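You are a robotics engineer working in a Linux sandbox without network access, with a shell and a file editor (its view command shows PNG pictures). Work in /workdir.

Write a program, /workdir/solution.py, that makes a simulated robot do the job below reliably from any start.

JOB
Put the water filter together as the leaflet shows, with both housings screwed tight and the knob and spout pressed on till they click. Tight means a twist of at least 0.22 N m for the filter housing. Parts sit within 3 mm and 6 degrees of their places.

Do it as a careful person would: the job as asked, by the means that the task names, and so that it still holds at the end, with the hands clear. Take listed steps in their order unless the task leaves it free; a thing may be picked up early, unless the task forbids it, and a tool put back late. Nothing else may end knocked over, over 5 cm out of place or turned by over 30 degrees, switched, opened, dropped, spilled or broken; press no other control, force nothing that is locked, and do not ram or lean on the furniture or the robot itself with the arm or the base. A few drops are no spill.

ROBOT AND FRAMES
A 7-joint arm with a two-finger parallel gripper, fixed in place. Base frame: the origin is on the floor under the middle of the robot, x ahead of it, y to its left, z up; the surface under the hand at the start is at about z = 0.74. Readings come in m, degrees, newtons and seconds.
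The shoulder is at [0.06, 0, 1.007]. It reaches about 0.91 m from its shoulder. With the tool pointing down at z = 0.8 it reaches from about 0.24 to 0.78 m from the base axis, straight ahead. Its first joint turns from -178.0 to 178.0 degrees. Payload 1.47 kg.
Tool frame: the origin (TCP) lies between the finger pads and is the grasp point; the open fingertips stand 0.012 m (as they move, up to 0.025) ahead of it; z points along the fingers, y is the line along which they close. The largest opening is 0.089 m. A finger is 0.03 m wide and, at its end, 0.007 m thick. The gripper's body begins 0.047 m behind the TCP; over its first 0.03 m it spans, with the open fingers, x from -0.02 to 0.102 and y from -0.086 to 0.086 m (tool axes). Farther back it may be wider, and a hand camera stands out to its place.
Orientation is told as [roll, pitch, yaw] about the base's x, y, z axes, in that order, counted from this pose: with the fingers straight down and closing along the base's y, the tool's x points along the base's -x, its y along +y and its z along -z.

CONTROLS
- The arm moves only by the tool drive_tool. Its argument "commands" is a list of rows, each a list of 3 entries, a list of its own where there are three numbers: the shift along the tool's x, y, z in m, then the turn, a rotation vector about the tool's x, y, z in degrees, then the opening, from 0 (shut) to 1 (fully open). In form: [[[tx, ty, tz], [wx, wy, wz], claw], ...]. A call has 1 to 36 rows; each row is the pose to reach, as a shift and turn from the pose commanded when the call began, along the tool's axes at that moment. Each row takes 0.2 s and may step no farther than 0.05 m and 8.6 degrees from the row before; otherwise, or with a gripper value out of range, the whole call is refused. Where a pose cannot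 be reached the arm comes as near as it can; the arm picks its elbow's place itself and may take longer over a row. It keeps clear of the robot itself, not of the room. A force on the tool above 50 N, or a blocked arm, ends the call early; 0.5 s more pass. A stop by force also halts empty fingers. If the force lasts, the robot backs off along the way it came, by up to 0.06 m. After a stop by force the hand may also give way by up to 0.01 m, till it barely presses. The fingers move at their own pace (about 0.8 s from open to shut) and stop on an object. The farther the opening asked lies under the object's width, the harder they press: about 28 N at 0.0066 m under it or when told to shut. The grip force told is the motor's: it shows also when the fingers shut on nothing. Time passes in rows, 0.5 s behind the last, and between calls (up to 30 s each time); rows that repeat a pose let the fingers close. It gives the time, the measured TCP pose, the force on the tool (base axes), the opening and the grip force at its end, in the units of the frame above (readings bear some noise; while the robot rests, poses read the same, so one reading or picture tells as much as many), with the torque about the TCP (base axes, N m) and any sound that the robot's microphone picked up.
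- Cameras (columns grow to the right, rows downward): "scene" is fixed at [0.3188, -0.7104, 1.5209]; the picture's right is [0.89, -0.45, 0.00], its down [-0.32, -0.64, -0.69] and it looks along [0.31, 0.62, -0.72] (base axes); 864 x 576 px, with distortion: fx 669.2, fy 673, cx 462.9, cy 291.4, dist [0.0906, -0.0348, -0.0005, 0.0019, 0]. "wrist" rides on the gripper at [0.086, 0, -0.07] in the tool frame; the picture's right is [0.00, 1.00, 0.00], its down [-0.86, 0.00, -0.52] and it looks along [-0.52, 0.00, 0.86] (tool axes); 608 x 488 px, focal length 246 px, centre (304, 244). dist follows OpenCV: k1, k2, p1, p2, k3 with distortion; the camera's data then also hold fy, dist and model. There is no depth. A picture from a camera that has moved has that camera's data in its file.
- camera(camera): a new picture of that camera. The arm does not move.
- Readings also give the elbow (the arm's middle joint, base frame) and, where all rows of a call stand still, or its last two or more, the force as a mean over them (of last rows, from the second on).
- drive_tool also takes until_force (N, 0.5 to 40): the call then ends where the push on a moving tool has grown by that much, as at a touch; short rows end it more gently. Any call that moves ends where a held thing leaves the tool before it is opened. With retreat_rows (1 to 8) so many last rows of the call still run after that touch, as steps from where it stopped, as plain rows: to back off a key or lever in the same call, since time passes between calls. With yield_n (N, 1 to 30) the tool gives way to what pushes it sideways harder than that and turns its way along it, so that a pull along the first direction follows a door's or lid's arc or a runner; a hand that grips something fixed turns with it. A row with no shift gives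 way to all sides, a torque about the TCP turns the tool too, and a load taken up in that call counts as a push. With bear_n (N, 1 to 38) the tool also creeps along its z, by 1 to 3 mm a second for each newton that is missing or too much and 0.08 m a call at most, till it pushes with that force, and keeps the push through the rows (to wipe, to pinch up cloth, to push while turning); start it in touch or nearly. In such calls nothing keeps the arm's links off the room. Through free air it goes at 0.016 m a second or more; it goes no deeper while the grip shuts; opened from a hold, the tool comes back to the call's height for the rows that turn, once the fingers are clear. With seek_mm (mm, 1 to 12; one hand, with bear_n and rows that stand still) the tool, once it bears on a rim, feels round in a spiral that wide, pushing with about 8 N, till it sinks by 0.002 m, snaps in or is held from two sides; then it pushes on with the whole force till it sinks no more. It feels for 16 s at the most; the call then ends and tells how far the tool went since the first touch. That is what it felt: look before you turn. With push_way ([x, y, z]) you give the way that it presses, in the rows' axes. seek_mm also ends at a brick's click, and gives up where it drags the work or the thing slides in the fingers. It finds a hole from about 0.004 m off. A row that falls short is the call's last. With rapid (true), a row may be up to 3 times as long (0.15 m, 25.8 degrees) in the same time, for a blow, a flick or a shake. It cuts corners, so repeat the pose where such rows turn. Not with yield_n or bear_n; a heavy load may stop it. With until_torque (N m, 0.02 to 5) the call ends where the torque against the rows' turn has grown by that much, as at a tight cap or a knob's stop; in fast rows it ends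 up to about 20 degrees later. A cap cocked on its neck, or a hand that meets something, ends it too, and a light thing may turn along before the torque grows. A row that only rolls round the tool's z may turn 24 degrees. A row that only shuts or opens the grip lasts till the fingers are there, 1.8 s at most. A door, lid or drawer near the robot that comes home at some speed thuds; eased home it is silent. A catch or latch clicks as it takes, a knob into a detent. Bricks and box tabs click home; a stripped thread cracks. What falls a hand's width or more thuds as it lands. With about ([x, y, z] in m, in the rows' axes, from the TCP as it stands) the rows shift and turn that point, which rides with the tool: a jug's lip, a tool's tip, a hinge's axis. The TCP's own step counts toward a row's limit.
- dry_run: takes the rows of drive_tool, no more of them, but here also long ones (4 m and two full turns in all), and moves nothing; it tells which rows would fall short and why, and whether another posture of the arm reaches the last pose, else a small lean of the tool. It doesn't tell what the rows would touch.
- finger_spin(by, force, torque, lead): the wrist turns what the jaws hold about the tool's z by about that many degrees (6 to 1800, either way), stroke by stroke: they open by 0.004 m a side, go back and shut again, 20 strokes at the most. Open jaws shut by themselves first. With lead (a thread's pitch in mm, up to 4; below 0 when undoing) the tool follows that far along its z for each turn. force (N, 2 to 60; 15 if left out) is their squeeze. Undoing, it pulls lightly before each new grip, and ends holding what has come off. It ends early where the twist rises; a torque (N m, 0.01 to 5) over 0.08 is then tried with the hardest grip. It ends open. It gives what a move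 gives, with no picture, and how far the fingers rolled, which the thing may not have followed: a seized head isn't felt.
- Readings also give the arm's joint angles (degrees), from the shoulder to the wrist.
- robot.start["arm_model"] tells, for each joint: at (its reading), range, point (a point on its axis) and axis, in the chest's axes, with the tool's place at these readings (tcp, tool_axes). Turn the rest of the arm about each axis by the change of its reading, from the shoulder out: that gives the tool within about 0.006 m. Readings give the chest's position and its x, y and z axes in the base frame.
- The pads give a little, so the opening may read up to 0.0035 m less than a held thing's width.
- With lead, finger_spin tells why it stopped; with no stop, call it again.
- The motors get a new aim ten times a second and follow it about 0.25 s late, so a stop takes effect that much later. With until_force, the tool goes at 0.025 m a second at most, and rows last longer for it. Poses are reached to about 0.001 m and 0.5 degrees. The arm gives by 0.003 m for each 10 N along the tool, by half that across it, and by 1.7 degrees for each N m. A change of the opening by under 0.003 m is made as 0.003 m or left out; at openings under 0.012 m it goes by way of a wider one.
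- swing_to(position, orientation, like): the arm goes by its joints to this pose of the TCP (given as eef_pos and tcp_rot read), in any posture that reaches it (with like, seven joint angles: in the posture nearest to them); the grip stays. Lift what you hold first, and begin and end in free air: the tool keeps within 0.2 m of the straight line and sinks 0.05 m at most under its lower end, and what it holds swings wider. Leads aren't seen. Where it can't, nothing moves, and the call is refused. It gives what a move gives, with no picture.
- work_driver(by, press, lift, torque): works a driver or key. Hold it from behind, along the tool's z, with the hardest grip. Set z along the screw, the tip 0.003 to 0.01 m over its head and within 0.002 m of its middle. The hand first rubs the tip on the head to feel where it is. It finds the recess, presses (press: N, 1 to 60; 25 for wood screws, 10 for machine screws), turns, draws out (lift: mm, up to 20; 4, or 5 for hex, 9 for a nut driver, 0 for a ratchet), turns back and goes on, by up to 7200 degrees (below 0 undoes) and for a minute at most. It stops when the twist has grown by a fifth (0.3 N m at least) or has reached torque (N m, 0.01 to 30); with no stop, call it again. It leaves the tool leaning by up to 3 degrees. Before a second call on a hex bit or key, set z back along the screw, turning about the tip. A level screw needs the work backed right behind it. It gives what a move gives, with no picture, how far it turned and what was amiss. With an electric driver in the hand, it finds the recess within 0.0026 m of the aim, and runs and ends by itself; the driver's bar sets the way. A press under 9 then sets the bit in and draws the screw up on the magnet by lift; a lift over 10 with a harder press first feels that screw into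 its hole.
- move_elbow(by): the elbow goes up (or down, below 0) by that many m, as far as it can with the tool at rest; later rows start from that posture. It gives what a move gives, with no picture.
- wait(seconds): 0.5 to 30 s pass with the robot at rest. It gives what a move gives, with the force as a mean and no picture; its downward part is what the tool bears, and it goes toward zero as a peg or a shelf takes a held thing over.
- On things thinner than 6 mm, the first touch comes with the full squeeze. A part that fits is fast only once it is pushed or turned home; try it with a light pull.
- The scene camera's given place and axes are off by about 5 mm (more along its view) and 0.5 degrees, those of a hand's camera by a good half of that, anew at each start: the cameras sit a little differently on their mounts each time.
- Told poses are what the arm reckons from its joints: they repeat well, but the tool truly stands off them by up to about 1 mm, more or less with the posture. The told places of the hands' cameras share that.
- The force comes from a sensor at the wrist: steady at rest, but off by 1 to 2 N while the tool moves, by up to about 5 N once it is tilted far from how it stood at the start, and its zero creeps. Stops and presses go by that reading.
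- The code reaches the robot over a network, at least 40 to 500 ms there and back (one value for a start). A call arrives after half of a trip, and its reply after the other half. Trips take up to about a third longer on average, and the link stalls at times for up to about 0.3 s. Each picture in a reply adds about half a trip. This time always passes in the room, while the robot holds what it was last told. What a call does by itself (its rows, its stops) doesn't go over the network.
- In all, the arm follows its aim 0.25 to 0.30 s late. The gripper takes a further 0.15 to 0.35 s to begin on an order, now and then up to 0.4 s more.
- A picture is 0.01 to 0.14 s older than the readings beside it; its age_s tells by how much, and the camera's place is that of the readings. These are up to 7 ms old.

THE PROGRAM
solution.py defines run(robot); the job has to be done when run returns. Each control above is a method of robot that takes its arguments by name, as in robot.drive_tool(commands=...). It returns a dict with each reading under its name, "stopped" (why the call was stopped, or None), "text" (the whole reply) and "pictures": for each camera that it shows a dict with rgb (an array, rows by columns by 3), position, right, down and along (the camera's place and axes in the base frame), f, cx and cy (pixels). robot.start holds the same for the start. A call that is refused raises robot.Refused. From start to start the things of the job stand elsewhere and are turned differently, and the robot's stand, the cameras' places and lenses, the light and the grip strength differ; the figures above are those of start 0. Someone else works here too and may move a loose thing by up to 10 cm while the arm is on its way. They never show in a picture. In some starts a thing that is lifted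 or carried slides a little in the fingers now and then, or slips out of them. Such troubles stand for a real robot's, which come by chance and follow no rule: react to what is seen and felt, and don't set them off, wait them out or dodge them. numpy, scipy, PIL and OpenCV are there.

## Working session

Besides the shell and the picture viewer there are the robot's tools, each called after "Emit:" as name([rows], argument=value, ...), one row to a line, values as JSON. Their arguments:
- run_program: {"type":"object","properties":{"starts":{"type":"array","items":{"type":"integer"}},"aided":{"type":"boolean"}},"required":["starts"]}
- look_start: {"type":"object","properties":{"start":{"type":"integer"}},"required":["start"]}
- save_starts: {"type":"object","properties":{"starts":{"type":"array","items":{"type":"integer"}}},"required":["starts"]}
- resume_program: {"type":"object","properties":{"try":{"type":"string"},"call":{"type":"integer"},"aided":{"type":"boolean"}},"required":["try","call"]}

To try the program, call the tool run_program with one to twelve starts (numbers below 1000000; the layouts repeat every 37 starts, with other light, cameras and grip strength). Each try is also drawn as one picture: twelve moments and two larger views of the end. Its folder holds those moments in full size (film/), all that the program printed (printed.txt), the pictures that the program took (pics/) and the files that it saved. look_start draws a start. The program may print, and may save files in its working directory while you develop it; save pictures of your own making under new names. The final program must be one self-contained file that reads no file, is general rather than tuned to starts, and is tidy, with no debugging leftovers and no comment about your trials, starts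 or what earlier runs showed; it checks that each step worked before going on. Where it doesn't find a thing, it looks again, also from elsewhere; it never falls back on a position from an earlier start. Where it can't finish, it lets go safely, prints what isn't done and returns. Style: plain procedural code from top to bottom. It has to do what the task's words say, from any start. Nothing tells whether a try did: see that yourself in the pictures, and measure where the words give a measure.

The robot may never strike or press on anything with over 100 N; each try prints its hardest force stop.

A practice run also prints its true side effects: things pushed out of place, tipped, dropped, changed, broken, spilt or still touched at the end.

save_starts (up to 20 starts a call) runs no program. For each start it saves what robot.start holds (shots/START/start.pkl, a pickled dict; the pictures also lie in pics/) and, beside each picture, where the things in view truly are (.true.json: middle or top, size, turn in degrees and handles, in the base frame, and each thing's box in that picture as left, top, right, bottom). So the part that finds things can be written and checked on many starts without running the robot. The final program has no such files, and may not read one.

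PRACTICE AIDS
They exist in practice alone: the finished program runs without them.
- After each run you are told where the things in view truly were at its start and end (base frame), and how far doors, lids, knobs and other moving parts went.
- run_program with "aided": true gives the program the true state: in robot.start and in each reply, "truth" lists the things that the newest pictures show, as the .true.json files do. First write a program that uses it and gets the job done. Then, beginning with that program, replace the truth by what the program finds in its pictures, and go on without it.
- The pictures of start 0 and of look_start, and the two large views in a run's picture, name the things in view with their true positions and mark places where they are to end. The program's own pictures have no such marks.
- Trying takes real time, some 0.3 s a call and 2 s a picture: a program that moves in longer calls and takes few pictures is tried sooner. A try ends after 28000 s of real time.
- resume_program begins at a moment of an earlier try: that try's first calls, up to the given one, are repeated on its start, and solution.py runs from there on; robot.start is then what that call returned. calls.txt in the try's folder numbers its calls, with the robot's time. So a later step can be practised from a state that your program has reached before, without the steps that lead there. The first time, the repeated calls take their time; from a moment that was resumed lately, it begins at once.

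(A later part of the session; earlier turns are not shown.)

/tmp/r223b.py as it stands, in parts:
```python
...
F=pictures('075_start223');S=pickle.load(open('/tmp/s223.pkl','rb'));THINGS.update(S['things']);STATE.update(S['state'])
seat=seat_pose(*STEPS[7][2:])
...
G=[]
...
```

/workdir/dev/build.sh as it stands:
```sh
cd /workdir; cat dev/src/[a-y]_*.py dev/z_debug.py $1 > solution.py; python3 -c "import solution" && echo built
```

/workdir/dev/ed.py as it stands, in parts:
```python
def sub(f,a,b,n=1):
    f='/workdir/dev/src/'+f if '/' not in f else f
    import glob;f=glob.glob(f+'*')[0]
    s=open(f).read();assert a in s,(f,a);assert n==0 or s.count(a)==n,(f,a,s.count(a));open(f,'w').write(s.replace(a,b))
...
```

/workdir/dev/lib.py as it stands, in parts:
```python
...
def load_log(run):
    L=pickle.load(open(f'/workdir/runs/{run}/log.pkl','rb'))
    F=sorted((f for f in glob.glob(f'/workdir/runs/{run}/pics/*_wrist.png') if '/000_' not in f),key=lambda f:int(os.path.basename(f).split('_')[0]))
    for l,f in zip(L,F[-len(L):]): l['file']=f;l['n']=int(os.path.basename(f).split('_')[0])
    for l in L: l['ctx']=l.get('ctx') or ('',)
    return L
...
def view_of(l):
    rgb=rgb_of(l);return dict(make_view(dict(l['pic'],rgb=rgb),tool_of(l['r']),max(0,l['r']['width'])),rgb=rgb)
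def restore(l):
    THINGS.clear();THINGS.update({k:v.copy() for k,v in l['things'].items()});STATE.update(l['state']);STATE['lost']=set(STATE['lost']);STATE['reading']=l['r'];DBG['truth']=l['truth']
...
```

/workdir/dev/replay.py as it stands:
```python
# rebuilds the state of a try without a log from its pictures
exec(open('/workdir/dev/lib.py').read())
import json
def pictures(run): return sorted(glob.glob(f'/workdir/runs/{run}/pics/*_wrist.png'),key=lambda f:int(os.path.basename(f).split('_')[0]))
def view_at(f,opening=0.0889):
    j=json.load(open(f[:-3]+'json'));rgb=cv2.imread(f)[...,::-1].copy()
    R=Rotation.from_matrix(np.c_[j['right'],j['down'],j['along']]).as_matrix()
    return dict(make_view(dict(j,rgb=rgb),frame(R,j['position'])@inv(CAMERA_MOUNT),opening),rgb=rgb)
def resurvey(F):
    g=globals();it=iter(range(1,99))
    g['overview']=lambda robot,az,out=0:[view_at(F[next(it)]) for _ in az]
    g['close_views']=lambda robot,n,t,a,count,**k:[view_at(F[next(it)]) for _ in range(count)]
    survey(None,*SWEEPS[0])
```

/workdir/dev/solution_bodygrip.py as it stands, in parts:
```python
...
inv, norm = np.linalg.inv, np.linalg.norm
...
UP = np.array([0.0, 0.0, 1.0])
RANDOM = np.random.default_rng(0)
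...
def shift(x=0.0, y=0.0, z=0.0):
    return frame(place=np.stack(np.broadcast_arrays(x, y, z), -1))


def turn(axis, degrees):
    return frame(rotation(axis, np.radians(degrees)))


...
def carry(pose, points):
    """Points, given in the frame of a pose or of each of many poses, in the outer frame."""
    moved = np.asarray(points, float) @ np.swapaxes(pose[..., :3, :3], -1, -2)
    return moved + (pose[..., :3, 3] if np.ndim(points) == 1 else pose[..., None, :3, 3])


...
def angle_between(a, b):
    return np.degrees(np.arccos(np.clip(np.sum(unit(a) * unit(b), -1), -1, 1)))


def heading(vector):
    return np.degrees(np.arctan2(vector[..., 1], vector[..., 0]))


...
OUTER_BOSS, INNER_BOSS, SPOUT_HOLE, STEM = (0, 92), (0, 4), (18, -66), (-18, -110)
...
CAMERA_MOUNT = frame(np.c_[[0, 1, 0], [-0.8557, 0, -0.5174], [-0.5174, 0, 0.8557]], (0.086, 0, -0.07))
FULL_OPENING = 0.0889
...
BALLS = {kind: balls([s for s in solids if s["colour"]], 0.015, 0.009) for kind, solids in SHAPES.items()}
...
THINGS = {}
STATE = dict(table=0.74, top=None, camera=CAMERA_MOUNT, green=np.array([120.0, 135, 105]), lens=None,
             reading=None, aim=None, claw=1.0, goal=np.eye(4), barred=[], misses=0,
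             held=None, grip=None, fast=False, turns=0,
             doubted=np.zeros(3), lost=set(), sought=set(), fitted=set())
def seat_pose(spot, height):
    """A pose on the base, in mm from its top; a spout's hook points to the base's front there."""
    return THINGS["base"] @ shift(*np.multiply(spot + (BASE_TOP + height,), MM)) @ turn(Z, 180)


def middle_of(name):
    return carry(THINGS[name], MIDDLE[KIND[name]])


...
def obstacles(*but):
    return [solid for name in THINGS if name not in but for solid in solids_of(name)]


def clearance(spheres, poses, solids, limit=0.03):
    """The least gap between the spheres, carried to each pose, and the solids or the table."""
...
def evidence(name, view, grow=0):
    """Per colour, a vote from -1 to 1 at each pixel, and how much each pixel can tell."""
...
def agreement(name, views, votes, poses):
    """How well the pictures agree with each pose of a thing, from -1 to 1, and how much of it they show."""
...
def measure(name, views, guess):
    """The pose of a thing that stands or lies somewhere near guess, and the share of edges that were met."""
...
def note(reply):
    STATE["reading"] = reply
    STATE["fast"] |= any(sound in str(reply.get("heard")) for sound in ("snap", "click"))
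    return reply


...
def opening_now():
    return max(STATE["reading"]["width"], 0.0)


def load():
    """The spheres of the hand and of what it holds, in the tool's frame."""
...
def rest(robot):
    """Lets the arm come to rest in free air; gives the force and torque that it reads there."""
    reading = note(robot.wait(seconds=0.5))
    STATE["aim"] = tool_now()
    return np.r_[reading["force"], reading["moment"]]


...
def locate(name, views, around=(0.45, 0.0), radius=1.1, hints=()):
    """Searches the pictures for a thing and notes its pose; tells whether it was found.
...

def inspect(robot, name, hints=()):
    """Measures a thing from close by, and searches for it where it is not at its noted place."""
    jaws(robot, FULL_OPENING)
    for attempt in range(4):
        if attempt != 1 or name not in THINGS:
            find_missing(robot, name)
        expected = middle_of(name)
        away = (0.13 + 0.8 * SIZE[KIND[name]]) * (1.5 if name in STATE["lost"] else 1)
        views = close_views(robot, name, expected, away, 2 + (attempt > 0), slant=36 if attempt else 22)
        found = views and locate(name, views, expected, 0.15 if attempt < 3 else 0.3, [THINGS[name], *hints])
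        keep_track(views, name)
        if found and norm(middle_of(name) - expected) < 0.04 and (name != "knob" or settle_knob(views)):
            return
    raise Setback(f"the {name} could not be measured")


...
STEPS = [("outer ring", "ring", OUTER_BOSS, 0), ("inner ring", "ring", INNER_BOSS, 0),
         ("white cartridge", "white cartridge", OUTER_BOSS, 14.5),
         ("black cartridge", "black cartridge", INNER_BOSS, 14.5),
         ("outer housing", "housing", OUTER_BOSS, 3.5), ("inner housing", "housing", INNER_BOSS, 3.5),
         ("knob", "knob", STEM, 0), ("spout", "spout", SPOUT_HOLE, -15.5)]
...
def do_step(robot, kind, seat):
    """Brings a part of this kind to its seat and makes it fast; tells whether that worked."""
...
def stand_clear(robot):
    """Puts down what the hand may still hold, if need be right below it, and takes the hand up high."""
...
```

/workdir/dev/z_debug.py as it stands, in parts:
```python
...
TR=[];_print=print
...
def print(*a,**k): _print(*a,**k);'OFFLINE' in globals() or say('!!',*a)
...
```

```bash
cd /workdir; cat dev/ed.py; cat > /tmp/e.py <<'E'
exec(open('/workdir/dev/ed.py').read())
sub('f_','''def inspect(robot, name, hints=()):''','''def propped_spouts(views):
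    """Poses that fit the pictures well with the spout's foot on the rim of its socket and its tube on a housing."""
    way, lean, yaw = RANDOM.uniform([0, 12, 0], [360, 45, 360], (20000, 3)).T
    poses = seat_pose(SPOUT_HOLE, -3) @ turn(Z, way) @ turn(Y, lean) @ turn(Z, yaw)
    poses = poses[np.abs(clearance(BALLS["spout"], poses, obstacles("spout", "base"))) < 0.002]
    if not len(poses) or not views:
        return []
    scores = agreement("spout", views, [evidence("spout", view, 1) for view in views], poses)[0]
    return [pose for pose, met in (measure("spout", views, pose) for pose in poses[np.argsort(-scores)[:120]])
            if met > 0.55]


def inspect(robot, name, hints=()):''')
sub('f_','''        found = views and locate(name, views, expected, 0.15 if attempt < 3 else 0.3, [THINGS[name], *hints])
''','''        propped = propped_spouts(views) if name == "spout" and name in STATE["lost"] else []
        found = views and locate(name, views, expected, 0.15 if attempt < 3 else 0.3, [THINGS[name], *hints, *propped])
''')
E
python3 /tmp/e.py; awk 'length>120' dev/src/*.py
cat > /tmp/r223d.py <<'E'
exec(open('/tmp/r223b.py').read().split('def leaning')[0])
if sys.argv[1]=='pos':
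  for g in G[:30]:
    views=[view_at(F[i]) for i in g];t=time.time()
    THINGS['spout']=shift(z=0.016)@seat;STATE['lost']={'spout'}
    P=propped_spouts(views);ok=locate('spout',views,middle_of('spout'),0.15,[THINGS['spout'],*(seat@turn(Z,np.arange(0,360,15))),*P]);q=THINGS['spout']
    _print(g,len(P),ok,np.round(carry(inv(seat),q[:3,3])*1e3),'lean %.0f dir %.0f yaw %.0f'%(angle_between(q[:3,2],UP),heading(q[:3,2]),heading(q[:3,0])),'%.0fs'%(time.time()-t),flush=True)
else:
  # views of the base with both housings on, from logged tries: spout absent (knob checks) or upright in its socket
  n=0
  for f in sorted(glob.glob('/workdir/runs/0[456]*/log.pkl'))[::3]:
    if os.path.getsize(f)<2e5: continue
    L=load_log(f.split('/')[-2])
    for want in ('knob','spout'):
      ls=[l for l in L if l['ctx']==('inspect',want)][-2:]
      if len(ls)<2: continue
      restore(ls[-1]);views=[view_of(l) for l in ls];STATE['lost']={'spout'}
      P=propped_spouts(views);_print(f.split('/')[-2],want,len(P),[round(angle_between(p[:3,2],UP)) for p in P][:8],flush=True);n+=1
    if n>=30: break
E
(OMP_NUM_THREADS=1 timeout 570 python3 /tmp/r223d.py pos > /tmp/pos.txt 2>&1 &  OMP_NUM_THREADS=1 timeout 570 python3 /tmp/r223d.py neg > /tmp/neg.txt 2>&1; wait); cat /tmp/pos.txt /tmp/neg.txt
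```

```text
def sub(f,a,b,n=1):
    f='/workdir/dev/src/'+f if '/' not in f else f
    import glob;f=glob.glob(f+'*')[0]
    s=open(f).read();assert a in s,(f,a);assert n==0 or s.count(a)==n,(f,a,s.count(a));open(f,'w').write(s.replace(a,b))
def func(f,name,text):
    """replace a whole top-level function"""
    import glob,re;f=glob.glob('/workdir/dev/src/'+f+'*')[0];s=open(f).read()
    m=re.search(r'^def '+name+r'\(.*?(?=^\S|\Z)',s.replace('\ndef '+name+'(','\ndef '+name+'(',1),re.S|re.M)
    i=s.index('def '+name+'(');j=re.search(r'^\S',s[i+4:][s[i+4:].index('\n'):],re.M)
    j=len(s) if j is None else i+4+s[i+4:].index('\n')+j.start()
    open(f,'w').write(s[:i]+(text.strip('\n')+'\n\n\n' if text.strip() else '')+s[j:])
[113, 114] 0 False [-0.  0. 16.] lean 0 dir 159 yaw -180 16s
[115, 116, 117] 3 True [ 0.  1. 12.] lean 29 dir 73 yaw -135 24s
[122, 123, 124] 0 False [-0.  0. 16.] lean 0 dir 159 yaw -180 23s
[134, 135, 136] 1 True [ 0.  1. 12.] lean 29 dir 73 yaw -135 22s
[141, 142, 143] 1 True [ 0.  1. 12.] lean 29 dir 73 yaw 121 22s
[158, 159, 160] 0 False [-0.  0. 16.] lean 0 dir 159 yaw -180 22s
[165, 166, 167] 2 True [ 1.  2. 13.] lean 36 dir 71 yaw -143 21s
[172, 173] 0 False [-0.  0. 16.] lean 0 dir 159 yaw -180 15s
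[174, 175, 176] 6 True [ 1.  2. 13.] lean 36 dir 71 yaw -143 24s
[181, 182, 183] 1 True [ 1.  2. 13.] lean 36 dir 71 yaw -143 25s
[188, 189, 190] 4 True [ 0.  2. 13.] lean 36 dir 72 yaw -143 24s
[195, 196] 6 True [ 1.  2. 13.] lean 36 dir 71 yaw -144 16s
[197, 198, 199] 3 True [ 0.  2. 12.] lean 36 dir 71 yaw -143 23s
[204, 205, 206] 2 True [ 1.  2. 13.] lean 36 dir 71 yaw -143 21s
[211, 212, 213] 5 True [ 0.  2. 13.] lean 36 dir 72 yaw -143 21s
[218, 219] 0 False [-0.  0. 16.] lean 0 dir 159 yaw -180 16s
[220, 221, 222] 4 True [ 0.  1. 13.] lean 36 dir 71 yaw -143 24s
[227, 228, 229] 4 True [ 0.  1. 11.] lean 35 dir 72 yaw 134 24s
[234, 235, 236] 0 False [-0.  0. 16.] lean 0 dir 159 yaw -180 25s
[241, 242] 1 True [ 1.  2. 12.] lean 36 dir 71 yaw -144 17s
[243, 244, 245] 2 True [ 0.  1. 12.] lean 36 dir 71 yaw -143 22s
[250, 251, 252] 9 True [ 1.  1. 13.] lean 36 dir 71 yaw -143 23s
[257, 258, 259] 2 True [ 1.  2. 13.] lean 35 dir 71 yaw 137 22s
[264, 265] 2 True [ 1.  2. 13.] lean 36 dir 71 yaw -144 15s
[266, 267, 268] 3 True [ 0.  2. 12.] lean 36 dir 71 yaw -144 23s
[273, 274, 275] 5 True [ 1.  1. 11.] lean 35 dir 71 yaw 141 25s
Traceback (most recent call last):
  File "/tmp/r223d.py", line 17, in <module>
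    restore(ls[-1]);views=[view_of(l) for l in ls];STATE['lost']={'spout'}
                           ~~~~~~~^^^
  File "<string>", line 13, in view_of
  File "<string>", line 11, in rgb_of
KeyError: 'file'
```

```bash
cd /workdir; df -h /workdir | tail -1; for d in runs/*/; do [ -f $d/log.pkl ] && [ $(ls $d/pics 2>/dev/null | wc -l) -gt 100 ] && echo -n "$(basename $d) "; done; echo
python3 - <<'E'
s=open('/tmp/r223d.py').read()
s=s.replace("sorted(glob.glob('/workdir/runs/0[456]*/log.pkl'))[::3]","sorted(glob.glob('/workdir/runs/0*/log.pkl'))[int(sys.argv[2])::2]").replace("if os.path.getsize(f)<2e5: continue","if os.path.getsize(f)<2e5 or len(glob.glob(f[:-7]+'pics/*png'))<60: continue")
open('/tmp/r223d.py','w').write(s)
E
(OMP_NUM_THREADS=1 timeout 400 python3 /tmp/r223d.py neg 0 > /tmp/pos.txt 2>&1 &  OMP_NUM_THREADS=1 timeout 400 python3 /tmp/r223d.py neg 1 > /tmp/neg.txt 2>&1; wait); cat /tmp/pos.txt /tmp/neg.txt | cut -c1-100
```

```text
/dev/vda        252G  6.0G   76G   8% /
053_start150 053_start151 053_start155 068_start18 
053_start150 knob 0 []
053_start150 spout 0 []
053_start155 knob 0 []
053_start155 spout 0 []
053_start151 knob 0 []
053_start151 spout 0 []
```

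```bash
cd /workdir; cat > /tmp/neg2.py <<'E'
exec(open('/workdir/dev/replay.py').read())
for run in sys.argv[1:]:
    F=pictures(run);STATE.update(camera=CAMERA_MOUNT,table=0.74,fitted=set());resurvey(F)
    for n,s in zip(['first ring','second ring','white cartridge','black cartridge','first housing','second housing','knob'],STEPS):
        THINGS[n]=seat_pose(*s[2:]);STATE['fitted'].add(n)
    hole=seat_pose(SPOUT_HOLE,30)[:3,3];STATE['lost']={'spout'};near=[]
    for i in range(len(F)-20,len(F)-1):
        j=json.load(open(F[i][:-3]+'json'));d=hole-j['position']
        if 0.14<norm(d)<0.4 and angle_between(d,np.array(j['along']))<28: near.append(i)
    out=[]
    for k in range(0,len(near)-1,2):
        P=propped_spouts([view_at(F[i]) for i in near[k:k+2]]);out.append([round(angle_between(p[:3,2],UP)) for p in P])
    _print(run,near,out,flush=True)
E
(OMP_NUM_THREADS=1 timeout 570 python3 /tmp/neg2.py 074_start225 074_start226 074_start230 074_start235 074_start238 > /tmp/pos.txt 2>&1 &  OMP_NUM_THREADS=1 timeout 570 python3 /tmp/neg2.py 074_start243 074_start246 074_start251 074_start253 074_start255 > /tmp/neg.txt 2>&1; wait); cat /tmp/pos.txt /tmp/neg.txt | cut -c1-250; sed -n 660,670p runs/075_start223/calls.txt
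```

```text
074_start225 [68, 76, 77, 78, 79, 80, 81, 82, 83, 84, 85, 86] [[], [], [], [], [], []]
074_start226 [82, 83, 84, 85, 86, 87] [[], [], []]
074_start230 [70, 71, 72, 74, 75, 76, 77, 78, 79, 80] [[], [], [], [], []]
074_start235 [65, 70, 74, 75, 76, 77, 78, 79, 80] [[], [], [], []]
074_start238 [74, 75, 76, 77, 78, 79, 80] [[], [], []]
074_start243 [65, 74, 75, 76, 77, 78, 79, 80] [[], [], [], []]
074_start246 [80, 81, 82, 83, 84, 85] [[], [], []]
074_start251 [74, 75, 84, 85, 86, 87, 88, 89] [[], [], [], []]
074_start253 [74, 75, 76, 77, 78, 79, 80] [[], [], []]
074_start255 [68, 70, 71, 72, 80, 81, 82, 83, 84, 85, 86] [[], [], [], [], []]
660 1505.5 s wait
661 1507.2 s drive_tool
662 1510.5 s drive_tool
663 1512.7 s drive_tool
664 1514.8 s swing_to
665 1516.9 s swing_to
666 1518.3 s wait
667 1518.8 s camera
668 1521.1 s swing_to
669 1522.6 s wait
670 1523.2 s camera
```

```bash
cd /workdir; python3 - <<'E'
import pickle,base64
blob=base64.b64encode(open('/tmp/s223.pkl','rb').read()).decode()
open('/tmp/extra.py','w').write(f'''
def _run(robot):
    import base64
    l=pickle.loads(base64.b64decode("{blob}"));THINGS.update(l['things']);STATE.update({{k:v for k,v in l['state'].items() if k in STATE}})
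    note(robot.start);rest(robot);STATE['claw']=opening_now()/FULL_OPENING
    seat=seat_pose(*STEPS[7][2:]);THINGS['spout']=shift(z=0.016)@seat;STATE['lost']={{'spout'}}
    try: _print(do_step(robot,'spout',seat));stand_clear(robot)
    finally: _print(''.join(TR)[-5000:])
''')
E
bash dev/build.sh /tmp/extra.py
```

```text
built
```

Emit:
resume_program(try="075_start223", call=666)

```text
start 223: the program ran to its end; ended at 1807 s after 135 calls; force stops 0; side effects: none; picture: runs/076_start223/film.png
truly, at the start (base frame, m): sealing ring middle [0.59, -0.345, 0.754], turned -90.0 degrees; white filter cartridge middle [0.549, -0.167, 0.787], turned 101.0 degrees; sealing ring middle [0.59, -0.435, 0.754], turned -90.0 degrees; black filter cartridge middle [0.474, -0.07, 0.787], turned 168.0 degrees; filter housing middle [0.701, 0.079, 0.768], turned 50.0 degrees; filter housing middle [0.736, 0.319, 0.768], turned -104.0 degrees; spout middle [0.775, -0.029, 0.751], turned -20.0 degrees; tap knob middle [0.768, -0.496, 0.751], turned 83.0 degrees
truly, at the end (base frame, m): sealing ring middle [0.64, -0.008, 0.77], turned -86.0 degrees; white filter cartridge middle [0.641, -0.008, 0.83], turned 109.0 degrees; sealing ring middle [0.64, -0.096, 0.77], turned -59.0 degrees; black filter cartridge middle [0.64, -0.096, 0.83], turned 163.0 degrees; filter housing middle [0.64, -0.008, 0.839], turned 93.0 degrees; filter housing middle [0.64, -0.096, 0.839], turned -117.0 degrees; spout middle [0.637, -0.166, 0.831], turned -90.0 degrees; tap knob middle [0.622, -0.21, 0.779], turned -60.0 degrees
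trying again: the fingers missed the spout's hook
True
[2] find_missing spout ['spout']
[34] inspect 27s spout at [ 0.648  -0.143   0.8437] tilt 27.7 
[34] plan spout seat=True 1s cost 1.05 w 0.028/0.044 lean 50 tcp [ 9.604   9.604  48.7301] tilt 23 yz -0.05 xz 0.38 spare 0.081
[44] picked met 0.41 w 0.0276 dz -1.0
[46] hold met 0.51/0.51 w 0.0276 d [ 2.5  0.1  9.6 -0.  -0.  -0. ]  
[46] place seat=True 0s tilt 50 yz 0.00 xz 0.77 spare 0.170
[47]   corrective swing [-9.  1. 10.  1. -6. -4.  3.]
[50] hold met 0.42/0.42 w 0.0276 d [-10.7   0.2   8.4   0.    0.    0. ]  
[54]     drive_tool stopped in row 26: dF was ask  z=0.8045 F=[0.1, -0.5, -0.3] w=0.0276
[55]     drive_tool stopped in row 6: dF was aske  z=0.8034 F=[0.1, -0.5, 0.6] w=0.0276
[55] lowered True [ 0.5 -0.   0.9] F [0.1, -0.5, 0.6]
[67] inspect 3s spout at [ 0.6333 -0.1726  0.8317] tilt 0.5 
[67]   is_at True [0.4 0.8 0.5] 15.8
[85] inspect 3s spout at [ 0.6511 -0.1403  0.8317] tilt 0.6 
[85]   is_at True [0.5 1.  0.5] -76.1
[91] !! trying again: the fingers missed the spout's hook
[103] inspect 3s spout at [ 0.6315 -0.1653  0.8317] tilt 0.5 
[103]   is_at True [0.7 1.2 0.4] -0.4
[111]     drive_tool stopped in row 11: dF was ask  z=0.9325 F=[0.1, -0.6, 1.0] w=0.0
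[119]     drive_tool  {'heard': 'snap'} z=0.9304 F=[-3.2, -0.9, 33.8] w=0.0
[122] press True [(32, [-5.0, -0.0, 31.0]), (36, [-3.0, -1.0, 34.0]), (10, [-1.0, -1.0, 14.0]), (2, [-2.0, 0.0, 5.0])]
[131] inspect 3s spout at [ 0.6317 -0.1652  0.8317] tilt 0.6 
[131]   is_at True [0.6 1.1 0.6] -0.5
[131] ===== spout True t=1797

cpu 41 pics 21
```

```bash
cd /workdir; cat dev/src/[a-y]_*.py > solution.py
```

```text
(no output)
```

```bash
cd /workdir; cat dev/src/[a-y]_*.py > solution.py; cp solution.py dev/solution_propped.py; grep -c DEBUG solution.py; awk 'length>120' solution.py | wc -l; python3 -m pyflakes solution.py 2>&1 | head -3
```

```text
0
0
python3.13: No module named pyflakes
```

Emit:
run_program(starts=[231,232,233,234,236,237,239,241,244,247,248,249])

```text
start 231: the program ran to its end; ended at 1381 s after 704 calls; force stops 0; side effects: none; picture: runs/077_start231/film.png
truly, at the start (base frame, m): sealing ring middle [0.539, -0.097, 0.754], turned -90.0 degrees; white filter cartridge middle [0.747, 0.107, 0.787], turned -143.0 degrees; sealing ring middle [0.54, -0.185, 0.754], turned -90.0 degrees; black filter cartridge middle [0.553, 0.344, 0.787], turned -129.0 degrees; filter housing middle [0.587, 0.56, 0.768], turned 54.0 degrees; filter housing middle [0.697, 0.386, 0.768], turned 71.0 degrees; spout middle [0.393, 0.09, 0.751], turned 64.0 degrees; tap knob middle [0.714, -0.251, 0.751], turned -172.0 degrees
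truly, at the end (base frame, m): sealing ring middle [0.59, 0.242, 0.77], turned -89.0 degrees; white filter cartridge middle [0.59, 0.242, 0.83], turned -45.0 degrees; sealing ring middle [0.59, 0.154, 0.77], turned -86.0 degrees; black filter cartridge middle [0.59, 0.154, 0.83], turned -129.0 degrees; filter housing middle [0.59, 0.154, 0.839], turned 28.0 degrees; filter housing middle [0.59, 0.242, 0.839], turned 136.0 degrees; spout middle [0.587, 0.084, 0.831], turned -90.0 degrees; tap knob middle [0.572, 0.04, 0.779], turned -174.0 degrees
trying again: stopped in row 9: the held thing left the tool; the commanded pose is now the measured one
trying again: stopped in row 6: the held thing left the tool; the commanded pose is now the measured one
trying again: stopped in row 5: the held thing left the tool; the commanded pose is now the measured one
trying again: stopped in row 8: the held thing left the tool; the commanded pose is now the measured one
trying again: stopped in row 7: the held thing left the tool; the commanded pose is now the measured one
the filter is put together

start 232: the program ran to its end; ended at 1290 s after 543 calls; force stops 0; side effects: none; picture: runs/077_start232/film.png
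truly, at the start (base frame, m): sealing ring middle [0.64, -0.195, 0.754], turned -90.0 degrees; white filter cartridge middle [0.737, 0.34, 0.787], turned -71.0 degrees; sealing ring middle [0.64, -0.285, 0.754], turned -90.0 degrees; black filter cartridge middle [0.657, 0.273, 0.787], turned -96.0 degrees; filter housing middle [0.478, 0.112, 0.768], turned 148.0 degrees; filter housing middle [0.847, 0.139, 0.768], turned 138.0 degrees; spout middle [0.756, -0.061, 0.751], turned 62.0 degrees; tap knob middle [0.625, 0.065, 0.751], turned 36.0 degrees
truly, at the end (base frame, m): sealing ring middle [0.69, 0.142, 0.77], turned -91.0 degrees; white filter cartridge middle [0.69, 0.142, 0.83], turned -71.0 degrees; sealing ring middle [0.689, 0.054, 0.77], turned -91.0 degrees; black filter cartridge middle [0.69, 0.055, 0.83], turned -101.0 degrees; filter housing middle [0.69, 0.054, 0.839], turned -121.0 degrees; filter housing middle [0.69, 0.142, 0.839], turned 113.0 degrees; spout middle [0.687, -0.016, 0.831], turned -90.0 degrees; tap knob middle [0.672, -0.06, 0.779], turned 30.0 degrees
the filter is put together

start 233: the program ran to its end; ended at 1120 s after 521 calls; force stops 0; side effects: none; picture: runs/077_start233/film.png
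truly, at the start (base frame, m): sealing ring middle [0.54, -0.295, 0.754], turned -90.0 degrees; white filter cartridge middle [0.543, 0.145, 0.787], turned 6.0 degrees; sealing ring middle [0.54, -0.385, 0.754], turned -90.0 degrees; black filter cartridge middle [0.524, 0.207, 0.787], turned -166.0 degrees; filter housing middle [0.522, 0.312, 0.768], turned 104.0 degrees; filter housing middle [0.676, 0.177, 0.768], turned 167.0 degrees; spout middle [0.469, -0.031, 0.751], turned 74.0 degrees; tap knob middle [0.568, -0.458, 0.751], turned -93.0 degrees
truly, at the end (base frame, m): sealing ring middle [0.589, 0.042, 0.77], turned -89.0 degrees; white filter cartridge middle [0.591, 0.042, 0.83], turned 6.0 degrees; sealing ring middle [0.59, -0.046, 0.77], turned -86.0 degrees; black filter cartridge middle [0.59, -0.046, 0.83], turned -156.0 degrees; filter housing middle [0.59, -0.046, 0.839], turned -117.0 degrees; filter housing middle [0.59, 0.042, 0.839], turned 103.0 degrees; spout middle [0.587, -0.116, 0.831], turned -90.0 degrees; tap knob middle [0.572, -0.16, 0.779], turned -98.0 degrees
the filter is put together

start 234: the program ran to its end; ended at 1080 s after 553 calls; force stops 0; side effects: none; picture: runs/077_start234/film.png
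truly, at the start (base frame, m): sealing ring middle [0.54, -0.195, 0.754], turned -90.0 degrees; white filter cartridge middle [0.65, 0.357, 0.787], turned 82.0 degrees; sealing ring middle [0.542, -0.27, 0.754], turned -88.0 degrees; black filter cartridge middle [0.461, 0.155, 0.787], turned 35.0 degrees; filter housing middle [0.69, 0.035, 0.768], turned -29.0 degrees; filter housing middle [0.758, 0.426, 0.768], turned 133.0 degrees; spout middle [0.403, 0.021, 0.751], turned 87.0 degrees; tap knob middle [0.445, -0.286, 0.751], turned -38.0 degrees
truly, at the end (base frame, m): sealing ring middle [0.59, 0.142, 0.77], turned -85.0 degrees; white filter cartridge middle [0.59, 0.143, 0.83], turned 82.0 degrees; sealing ring middle [0.59, 0.054, 0.77], turned -78.0 degrees; black filter cartridge middle [0.59, 0.054, 0.83], turned 34.0 degrees; filter housing middle [0.59, 0.142, 0.839], turned 116.0 degrees; filter housing middle [0.59, 0.054, 0.839], turned 152.0 degrees; spout middle [0.587, -0.016, 0.831], turned -90.0 degrees; tap knob middle [0.572, -0.06, 0.779], turned -43.0 degrees
trying again: stopped in row 6: the held thing left the tool; the commanded pose is now the measured one
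the filter is put together

start 236: the program ran to its end; ended at 1049 s after 544 calls; force stops 0; side effects: none; picture: runs/077_start236/film.png
truly, at the start (base frame, m): sealing ring middle [0.538, -0.245, 0.754], turned -89.0 degrees; white filter cartridge middle [0.439, -0.008, 0.787], turned -76.0 degrees; sealing ring middle [0.54, -0.335, 0.754], turned -90.0 degrees; black filter cartridge middle [0.436, 0.083, 0.787], turned 175.0 degrees; filter housing middle [0.498, 0.278, 0.768], turned 157.0 degrees; filter housing middle [0.62, 0.22, 0.768], turned -84.0 degrees; spout middle [0.689, -0.124, 0.751], turned -81.0 degrees; tap knob middle [0.373, -0.104, 0.751], turned 105.0 degrees
truly, at the end (base frame, m): sealing ring middle [0.59, 0.092, 0.77], turned -77.0 degrees; white filter cartridge middle [0.59, 0.092, 0.83], turned -75.0 degrees; sealing ring middle [0.59, 0.004, 0.77], turned -83.0 degrees; black filter cartridge middle [0.591, 0.004, 0.83], turned -180.0 degrees; filter housing middle [0.59, 0.004, 0.839], turned -106.0 degrees; filter housing middle [0.59, 0.092, 0.839], turned 108.0 degrees; spout middle [0.587, -0.066, 0.831], turned -90.0 degrees; tap knob middle [0.572, -0.11, 0.779], turned -155.0 degrees
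trying again: the second ring has left the fingers
the filter is put together

start 237: the program ran to its end; ended at 1249 s after 616 calls; force stops 0; side effects: none; picture: runs/077_start237/film.png
truly, at the start (base frame, m): sealing ring middle [0.59, -0.145, 0.754], turned -90.0 degrees; white filter cartridge middle [0.567, 0.293, 0.787], turned 157.0 degrees; sealing ring middle [0.59, -0.235, 0.754], turned -90.0 degrees; black filter cartridge middle [0.451, 0.266, 0.787], turned 61.0 degrees; filter housing middle [0.74, 0.035, 0.768], turned 160.0 degrees; filter housing middle [0.744, 0.196, 0.768], turned 69.0 degrees; spout middle [0.807, -0.085, 0.751], turned -39.0 degrees; tap knob middle [0.468, -0.096, 0.751], turned 96.0 degrees
truly, at the end (base frame, m): sealing ring middle [0.64, 0.192, 0.77], turned -101.0 degrees; white filter cartridge middle [0.641, 0.192, 0.83], turned 157.0 degrees; sealing ring middle [0.64, 0.104, 0.77], turned -121.0 degrees; black filter cartridge middle [0.641, 0.104, 0.83], turned 61.0 degrees; filter housing middle [0.64, 0.104, 0.839], turned -110.0 degrees; filter housing middle [0.64, 0.192, 0.839], turned 120.0 degrees; spout middle [0.637, 0.034, 0.831], turned -90.0 degrees; tap knob middle [0.622, -0.01, 0.779], turned 91.0 degrees
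trying again: the first ring has left the fingers
trying again: the spout has left the fingers
trying again: the held thing left the tool; the commanded pose is now the measured one
the filter is put together

start 239: the program ran to its end; ended at 1012 s after 521 calls; force stops 0; side effects: none; picture: runs/077_start239/film.png
truly, at the start (base frame, m): sealing ring middle [0.54, -0.245, 0.754], turned -90.0 degrees; white filter cartridge middle [0.435, -0.044, 0.787], turned 84.0 degrees; sealing ring middle [0.539, -0.33, 0.754], turned -87.0 degrees; black filter cartridge middle [0.76, 0.345, 0.787], turned 176.0 degrees; filter housing middle [0.497, 0.344, 0.768], turned -44.0 degrees; filter housing middle [0.5, 0.186, 0.768], turned 74.0 degrees; spout middle [0.643, -0.291, 0.75], turned -168.0 degrees; tap knob middle [0.516, 0.012, 0.751], turned -121.0 degrees
truly, at the end (base frame, m): sealing ring middle [0.589, 0.092, 0.77], turned -98.0 degrees; white filter cartridge middle [0.591, 0.092, 0.83], turned 120.0 degrees; sealing ring middle [0.59, 0.004, 0.77], turned -91.0 degrees; black filter cartridge middle [0.591, 0.004, 0.83], turned 176.0 degrees; filter housing middle [0.59, 0.004, 0.839], turned -106.0 degrees; filter housing middle [0.59, 0.092, 0.839], turned 107.0 degrees; spout middle [0.587, -0.066, 0.831], turned -90.0 degrees; tap knob middle [0.572, -0.11, 0.779], turned -117.0 degrees
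the filter is put together

start 241: the program ran to its end; ended at 1211 s after 632 calls; force stops 0; side effects: none; picture: runs/077_start241/film.png
truly, at the start (base frame, m): sealing ring middle [0.54, -0.195, 0.754], turned -90.0 degrees; white filter cartridge middle [0.439, 0.057, 0.787], turned -62.0 degrees; sealing ring middle [0.539, -0.288, 0.754], turned -90.0 degrees; black filter cartridge middle [0.47, 0.218, 0.787], turned -96.0 degrees; filter housing middle [0.69, 0.022, 0.768], turned 34.0 degrees; filter housing middle [0.642, 0.282, 0.768], turned 59.0 degrees; spout middle [0.782, -0.166, 0.751], turned -98.0 degrees; tap knob middle [0.515, -0.079, 0.751], turned 143.0 degrees
truly, at the end (base frame, m): sealing ring middle [0.59, 0.143, 0.77], turned -88.0 degrees; white filter cartridge middle [0.59, 0.142, 0.83], turned -57.0 degrees; sealing ring middle [0.59, 0.054, 0.77], turned -85.0 degrees; black filter cartridge middle [0.59, 0.054, 0.83], turned -96.0 degrees; filter housing middle [0.59, 0.054, 0.839], turned -21.0 degrees; filter housing middle [0.59, 0.142, 0.839], turned 109.0 degrees; spout middle [0.587, -0.016, 0.831], turned -90.0 degrees; tap knob middle [0.572, -0.06, 0.779], turned 144.0 degrees
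trying again: the hand met something on its way to the second housing
trying again: stopped in row 9: the held thing left the tool; the commanded pose is now the measured one
trying again: stopped in row 4: the held thing left the tool; the commanded pose is now the measured one
trying again: stopped in row 8: the held thing left the tool; the commanded pose is now the measured one
the filter is put together

start 244: the program ran to its end; ended at 1166 s after 575 calls; force stops 0; side effects: none; picture: runs/077_start244/film.png
truly, at the start (base frame, m): sealing ring middle [0.536, -0.002, 0.754], turned -89.0 degrees; white filter cartridge middle [0.673, 0.354, 0.787], turned 35.0 degrees; sealing ring middle [0.539, -0.085, 0.754], turned -92.0 degrees; black filter cartridge middle [0.547, 0.637, 0.787], turned -140.0 degrees; filter housing middle [0.496, 0.297, 0.768], turned 90.0 degrees; filter housing middle [0.703, 0.568, 0.768], turned -131.0 degrees; spout middle [0.685, -0.001, 0.751], turned 113.0 degrees; tap knob middle [0.723, -0.141, 0.751], turned 135.0 degrees
truly, at the end (base frame, m): sealing ring middle [0.59, 0.342, 0.77], turned -102.0 degrees; white filter cartridge middle [0.59, 0.342, 0.83], turned 35.0 degrees; sealing ring middle [0.59, 0.254, 0.77], turned -150.0 degrees; black filter cartridge middle [0.591, 0.254, 0.83], turned -145.0 degrees; filter housing middle [0.59, 0.342, 0.839], turned 135.0 degrees; filter housing middle [0.59, 0.254, 0.839], turned -22.0 degrees; spout middle [0.587, 0.184, 0.831], turned -90.0 degrees; tap knob middle [0.572, 0.14, 0.779], turned 130.0 degrees
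trying again: stopped in row 8: the held thing left the tool; the commanded pose is now the measured one
trying again: stopped in row 8: the held thing left the tool; the commanded pose is now the measured one
the filter is put together

start 247: the program ran to its end; ended at 1025 s after 500 calls; force stops 0; side effects: none; picture: runs/077_start247/film.png
truly, at the start (base frame, m): sealing ring middle [0.54, -0.295, 0.754], turned -90.0 degrees; white filter cartridge middle [0.617, 0.344, 0.787], turned 45.0 degrees; sealing ring middle [0.539, -0.383, 0.754], turned -89.0 degrees; black filter cartridge middle [0.685, -0.056, 0.787], turned 20.0 degrees; filter housing middle [0.458, -0.028, 0.768], turned 88.0 degrees; filter housing middle [0.52, 0.167, 0.768], turned -52.0 degrees; spout middle [0.737, -0.325, 0.751], turned -105.0 degrees; tap knob middle [0.476, -0.32, 0.751], turned -92.0 degrees
truly, at the end (base frame, m): sealing ring middle [0.59, 0.043, 0.77], turned -87.0 degrees; white filter cartridge middle [0.59, 0.043, 0.83], turned 45.0 degrees; sealing ring middle [0.59, -0.046, 0.77], turned -90.0 degrees; black filter cartridge middle [0.591, -0.046, 0.83], turned 34.0 degrees; filter housing middle [0.59, -0.046, 0.839], turned -96.0 degrees; filter housing middle [0.59, 0.042, 0.839], turned 152.0 degrees; spout middle [0.587, -0.116, 0.831], turned -90.0 degrees; tap knob middle [0.572, -0.16, 0.779], turned -91.0 degrees
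the filter is put together

start 248: the program ran to its end; ended at 1052 s after 504 calls; force stops 0; side effects: none; picture: runs/077_start248/film.png
truly, at the start (base frame, m): sealing ring middle [0.589, -0.296, 0.754], turned -91.0 degrees; white filter cartridge middle [0.55, 0.065, 0.787], turned -97.0 degrees; sealing ring middle [0.59, -0.385, 0.754], turned -90.0 degrees; black filter cartridge middle [0.508, 0.208, 0.787], turned 80.0 degrees; filter housing middle [0.655, 0.173, 0.768], turned 105.0 degrees; filter housing middle [0.673, 0.338, 0.768], turned 31.0 degrees; spout middle [0.717, -0.266, 0.751], turned -66.0 degrees; tap knob middle [0.498, -0.069, 0.751], turned 52.0 degrees
truly, at the end (base frame, m): sealing ring middle [0.64, 0.042, 0.77], turned -95.0 degrees; white filter cartridge middle [0.641, 0.043, 0.83], turned -92.0 degrees; sealing ring middle [0.64, -0.045, 0.77], turned -81.0 degrees; black filter cartridge middle [0.641, -0.045, 0.83], turned 89.0 degrees; filter housing middle [0.64, 0.042, 0.839], turned 103.0 degrees; filter housing middle [0.64, -0.046, 0.839], turned -105.0 degrees; spout middle [0.637, -0.116, 0.831], turned -90.0 degrees; tap knob middle [0.622, -0.16, 0.779], turned 47.0 degrees
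the filter is put together

start 249: the program ran to its end; ended at 1257 s after 566 calls; force stops 0; side effects: none; picture: runs/077_start249/film.png
truly, at the start (base frame, m): sealing ring middle [0.54, -0.195, 0.754], turned -90.0 degrees; white filter cartridge middle [0.614, 0.314, 0.787], turned 122.0 degrees; sealing ring middle [0.54, -0.285, 0.754], turned -90.0 degrees; black filter cartridge middle [0.365, 0.165, 0.787], turned 109.0 degrees; filter housing middle [0.727, 0.129, 0.768], turned 37.0 degrees; filter housing middle [0.517, 0.462, 0.768], turned -4.0 degrees; spout middle [0.652, -0.248, 0.751], turned 175.0 degrees; tap knob middle [0.693, -0.067, 0.751], turned 152.0 degrees
truly, at the end (base frame, m): sealing ring middle [0.59, 0.142, 0.77], turned -71.0 degrees; white filter cartridge middle [0.591, 0.142, 0.83], turned 122.0 degrees; sealing ring middle [0.59, 0.054, 0.77], turned -95.0 degrees; black filter cartridge middle [0.591, 0.054, 0.83], turned 59.0 degrees; filter housing middle [0.59, 0.142, 0.839], turned 108.0 degrees; filter housing middle [0.59, 0.054, 0.839], turned -86.0 degrees; spout middle [0.587, -0.016, 0.831], turned -90.0 degrees; tap knob middle [0.572, -0.06, 0.779], turned 147.0 degrees
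trying again: stopped in row 16: the held thing left the tool; the commanded pose is now the measured one
the filter is put together
```

View /workdir/runs/077_start241/film.png

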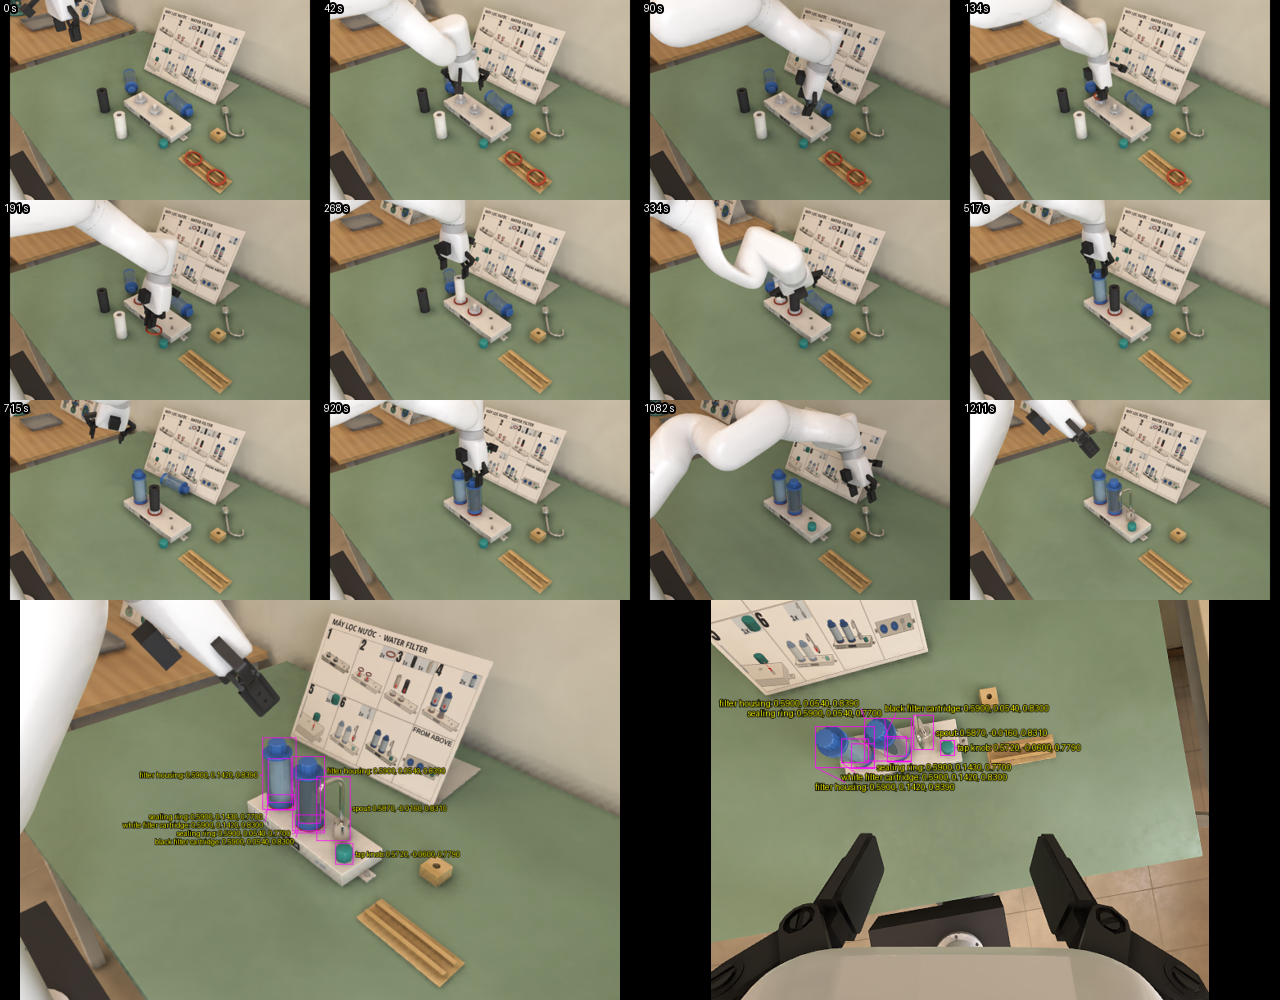

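```bash
cd /workdir; cmp solution.py runs/077_start249/solution.py && echo identical; grep -n -i "open(\|imread\|imwrite\|truth\|pickle\|json\|debug" solution.py; grep -l "left the" runs/077_*/printed.txt | wc -l; cat runs/077_*/printed.txt | grep -c "left the"; mkdir -p /tmp/alone && cp solution.py /tmp/alone && cd /tmp/alone && python3 -c "import solution; print(callable(solution.run))"
```

```text
identical
7
16
True
```

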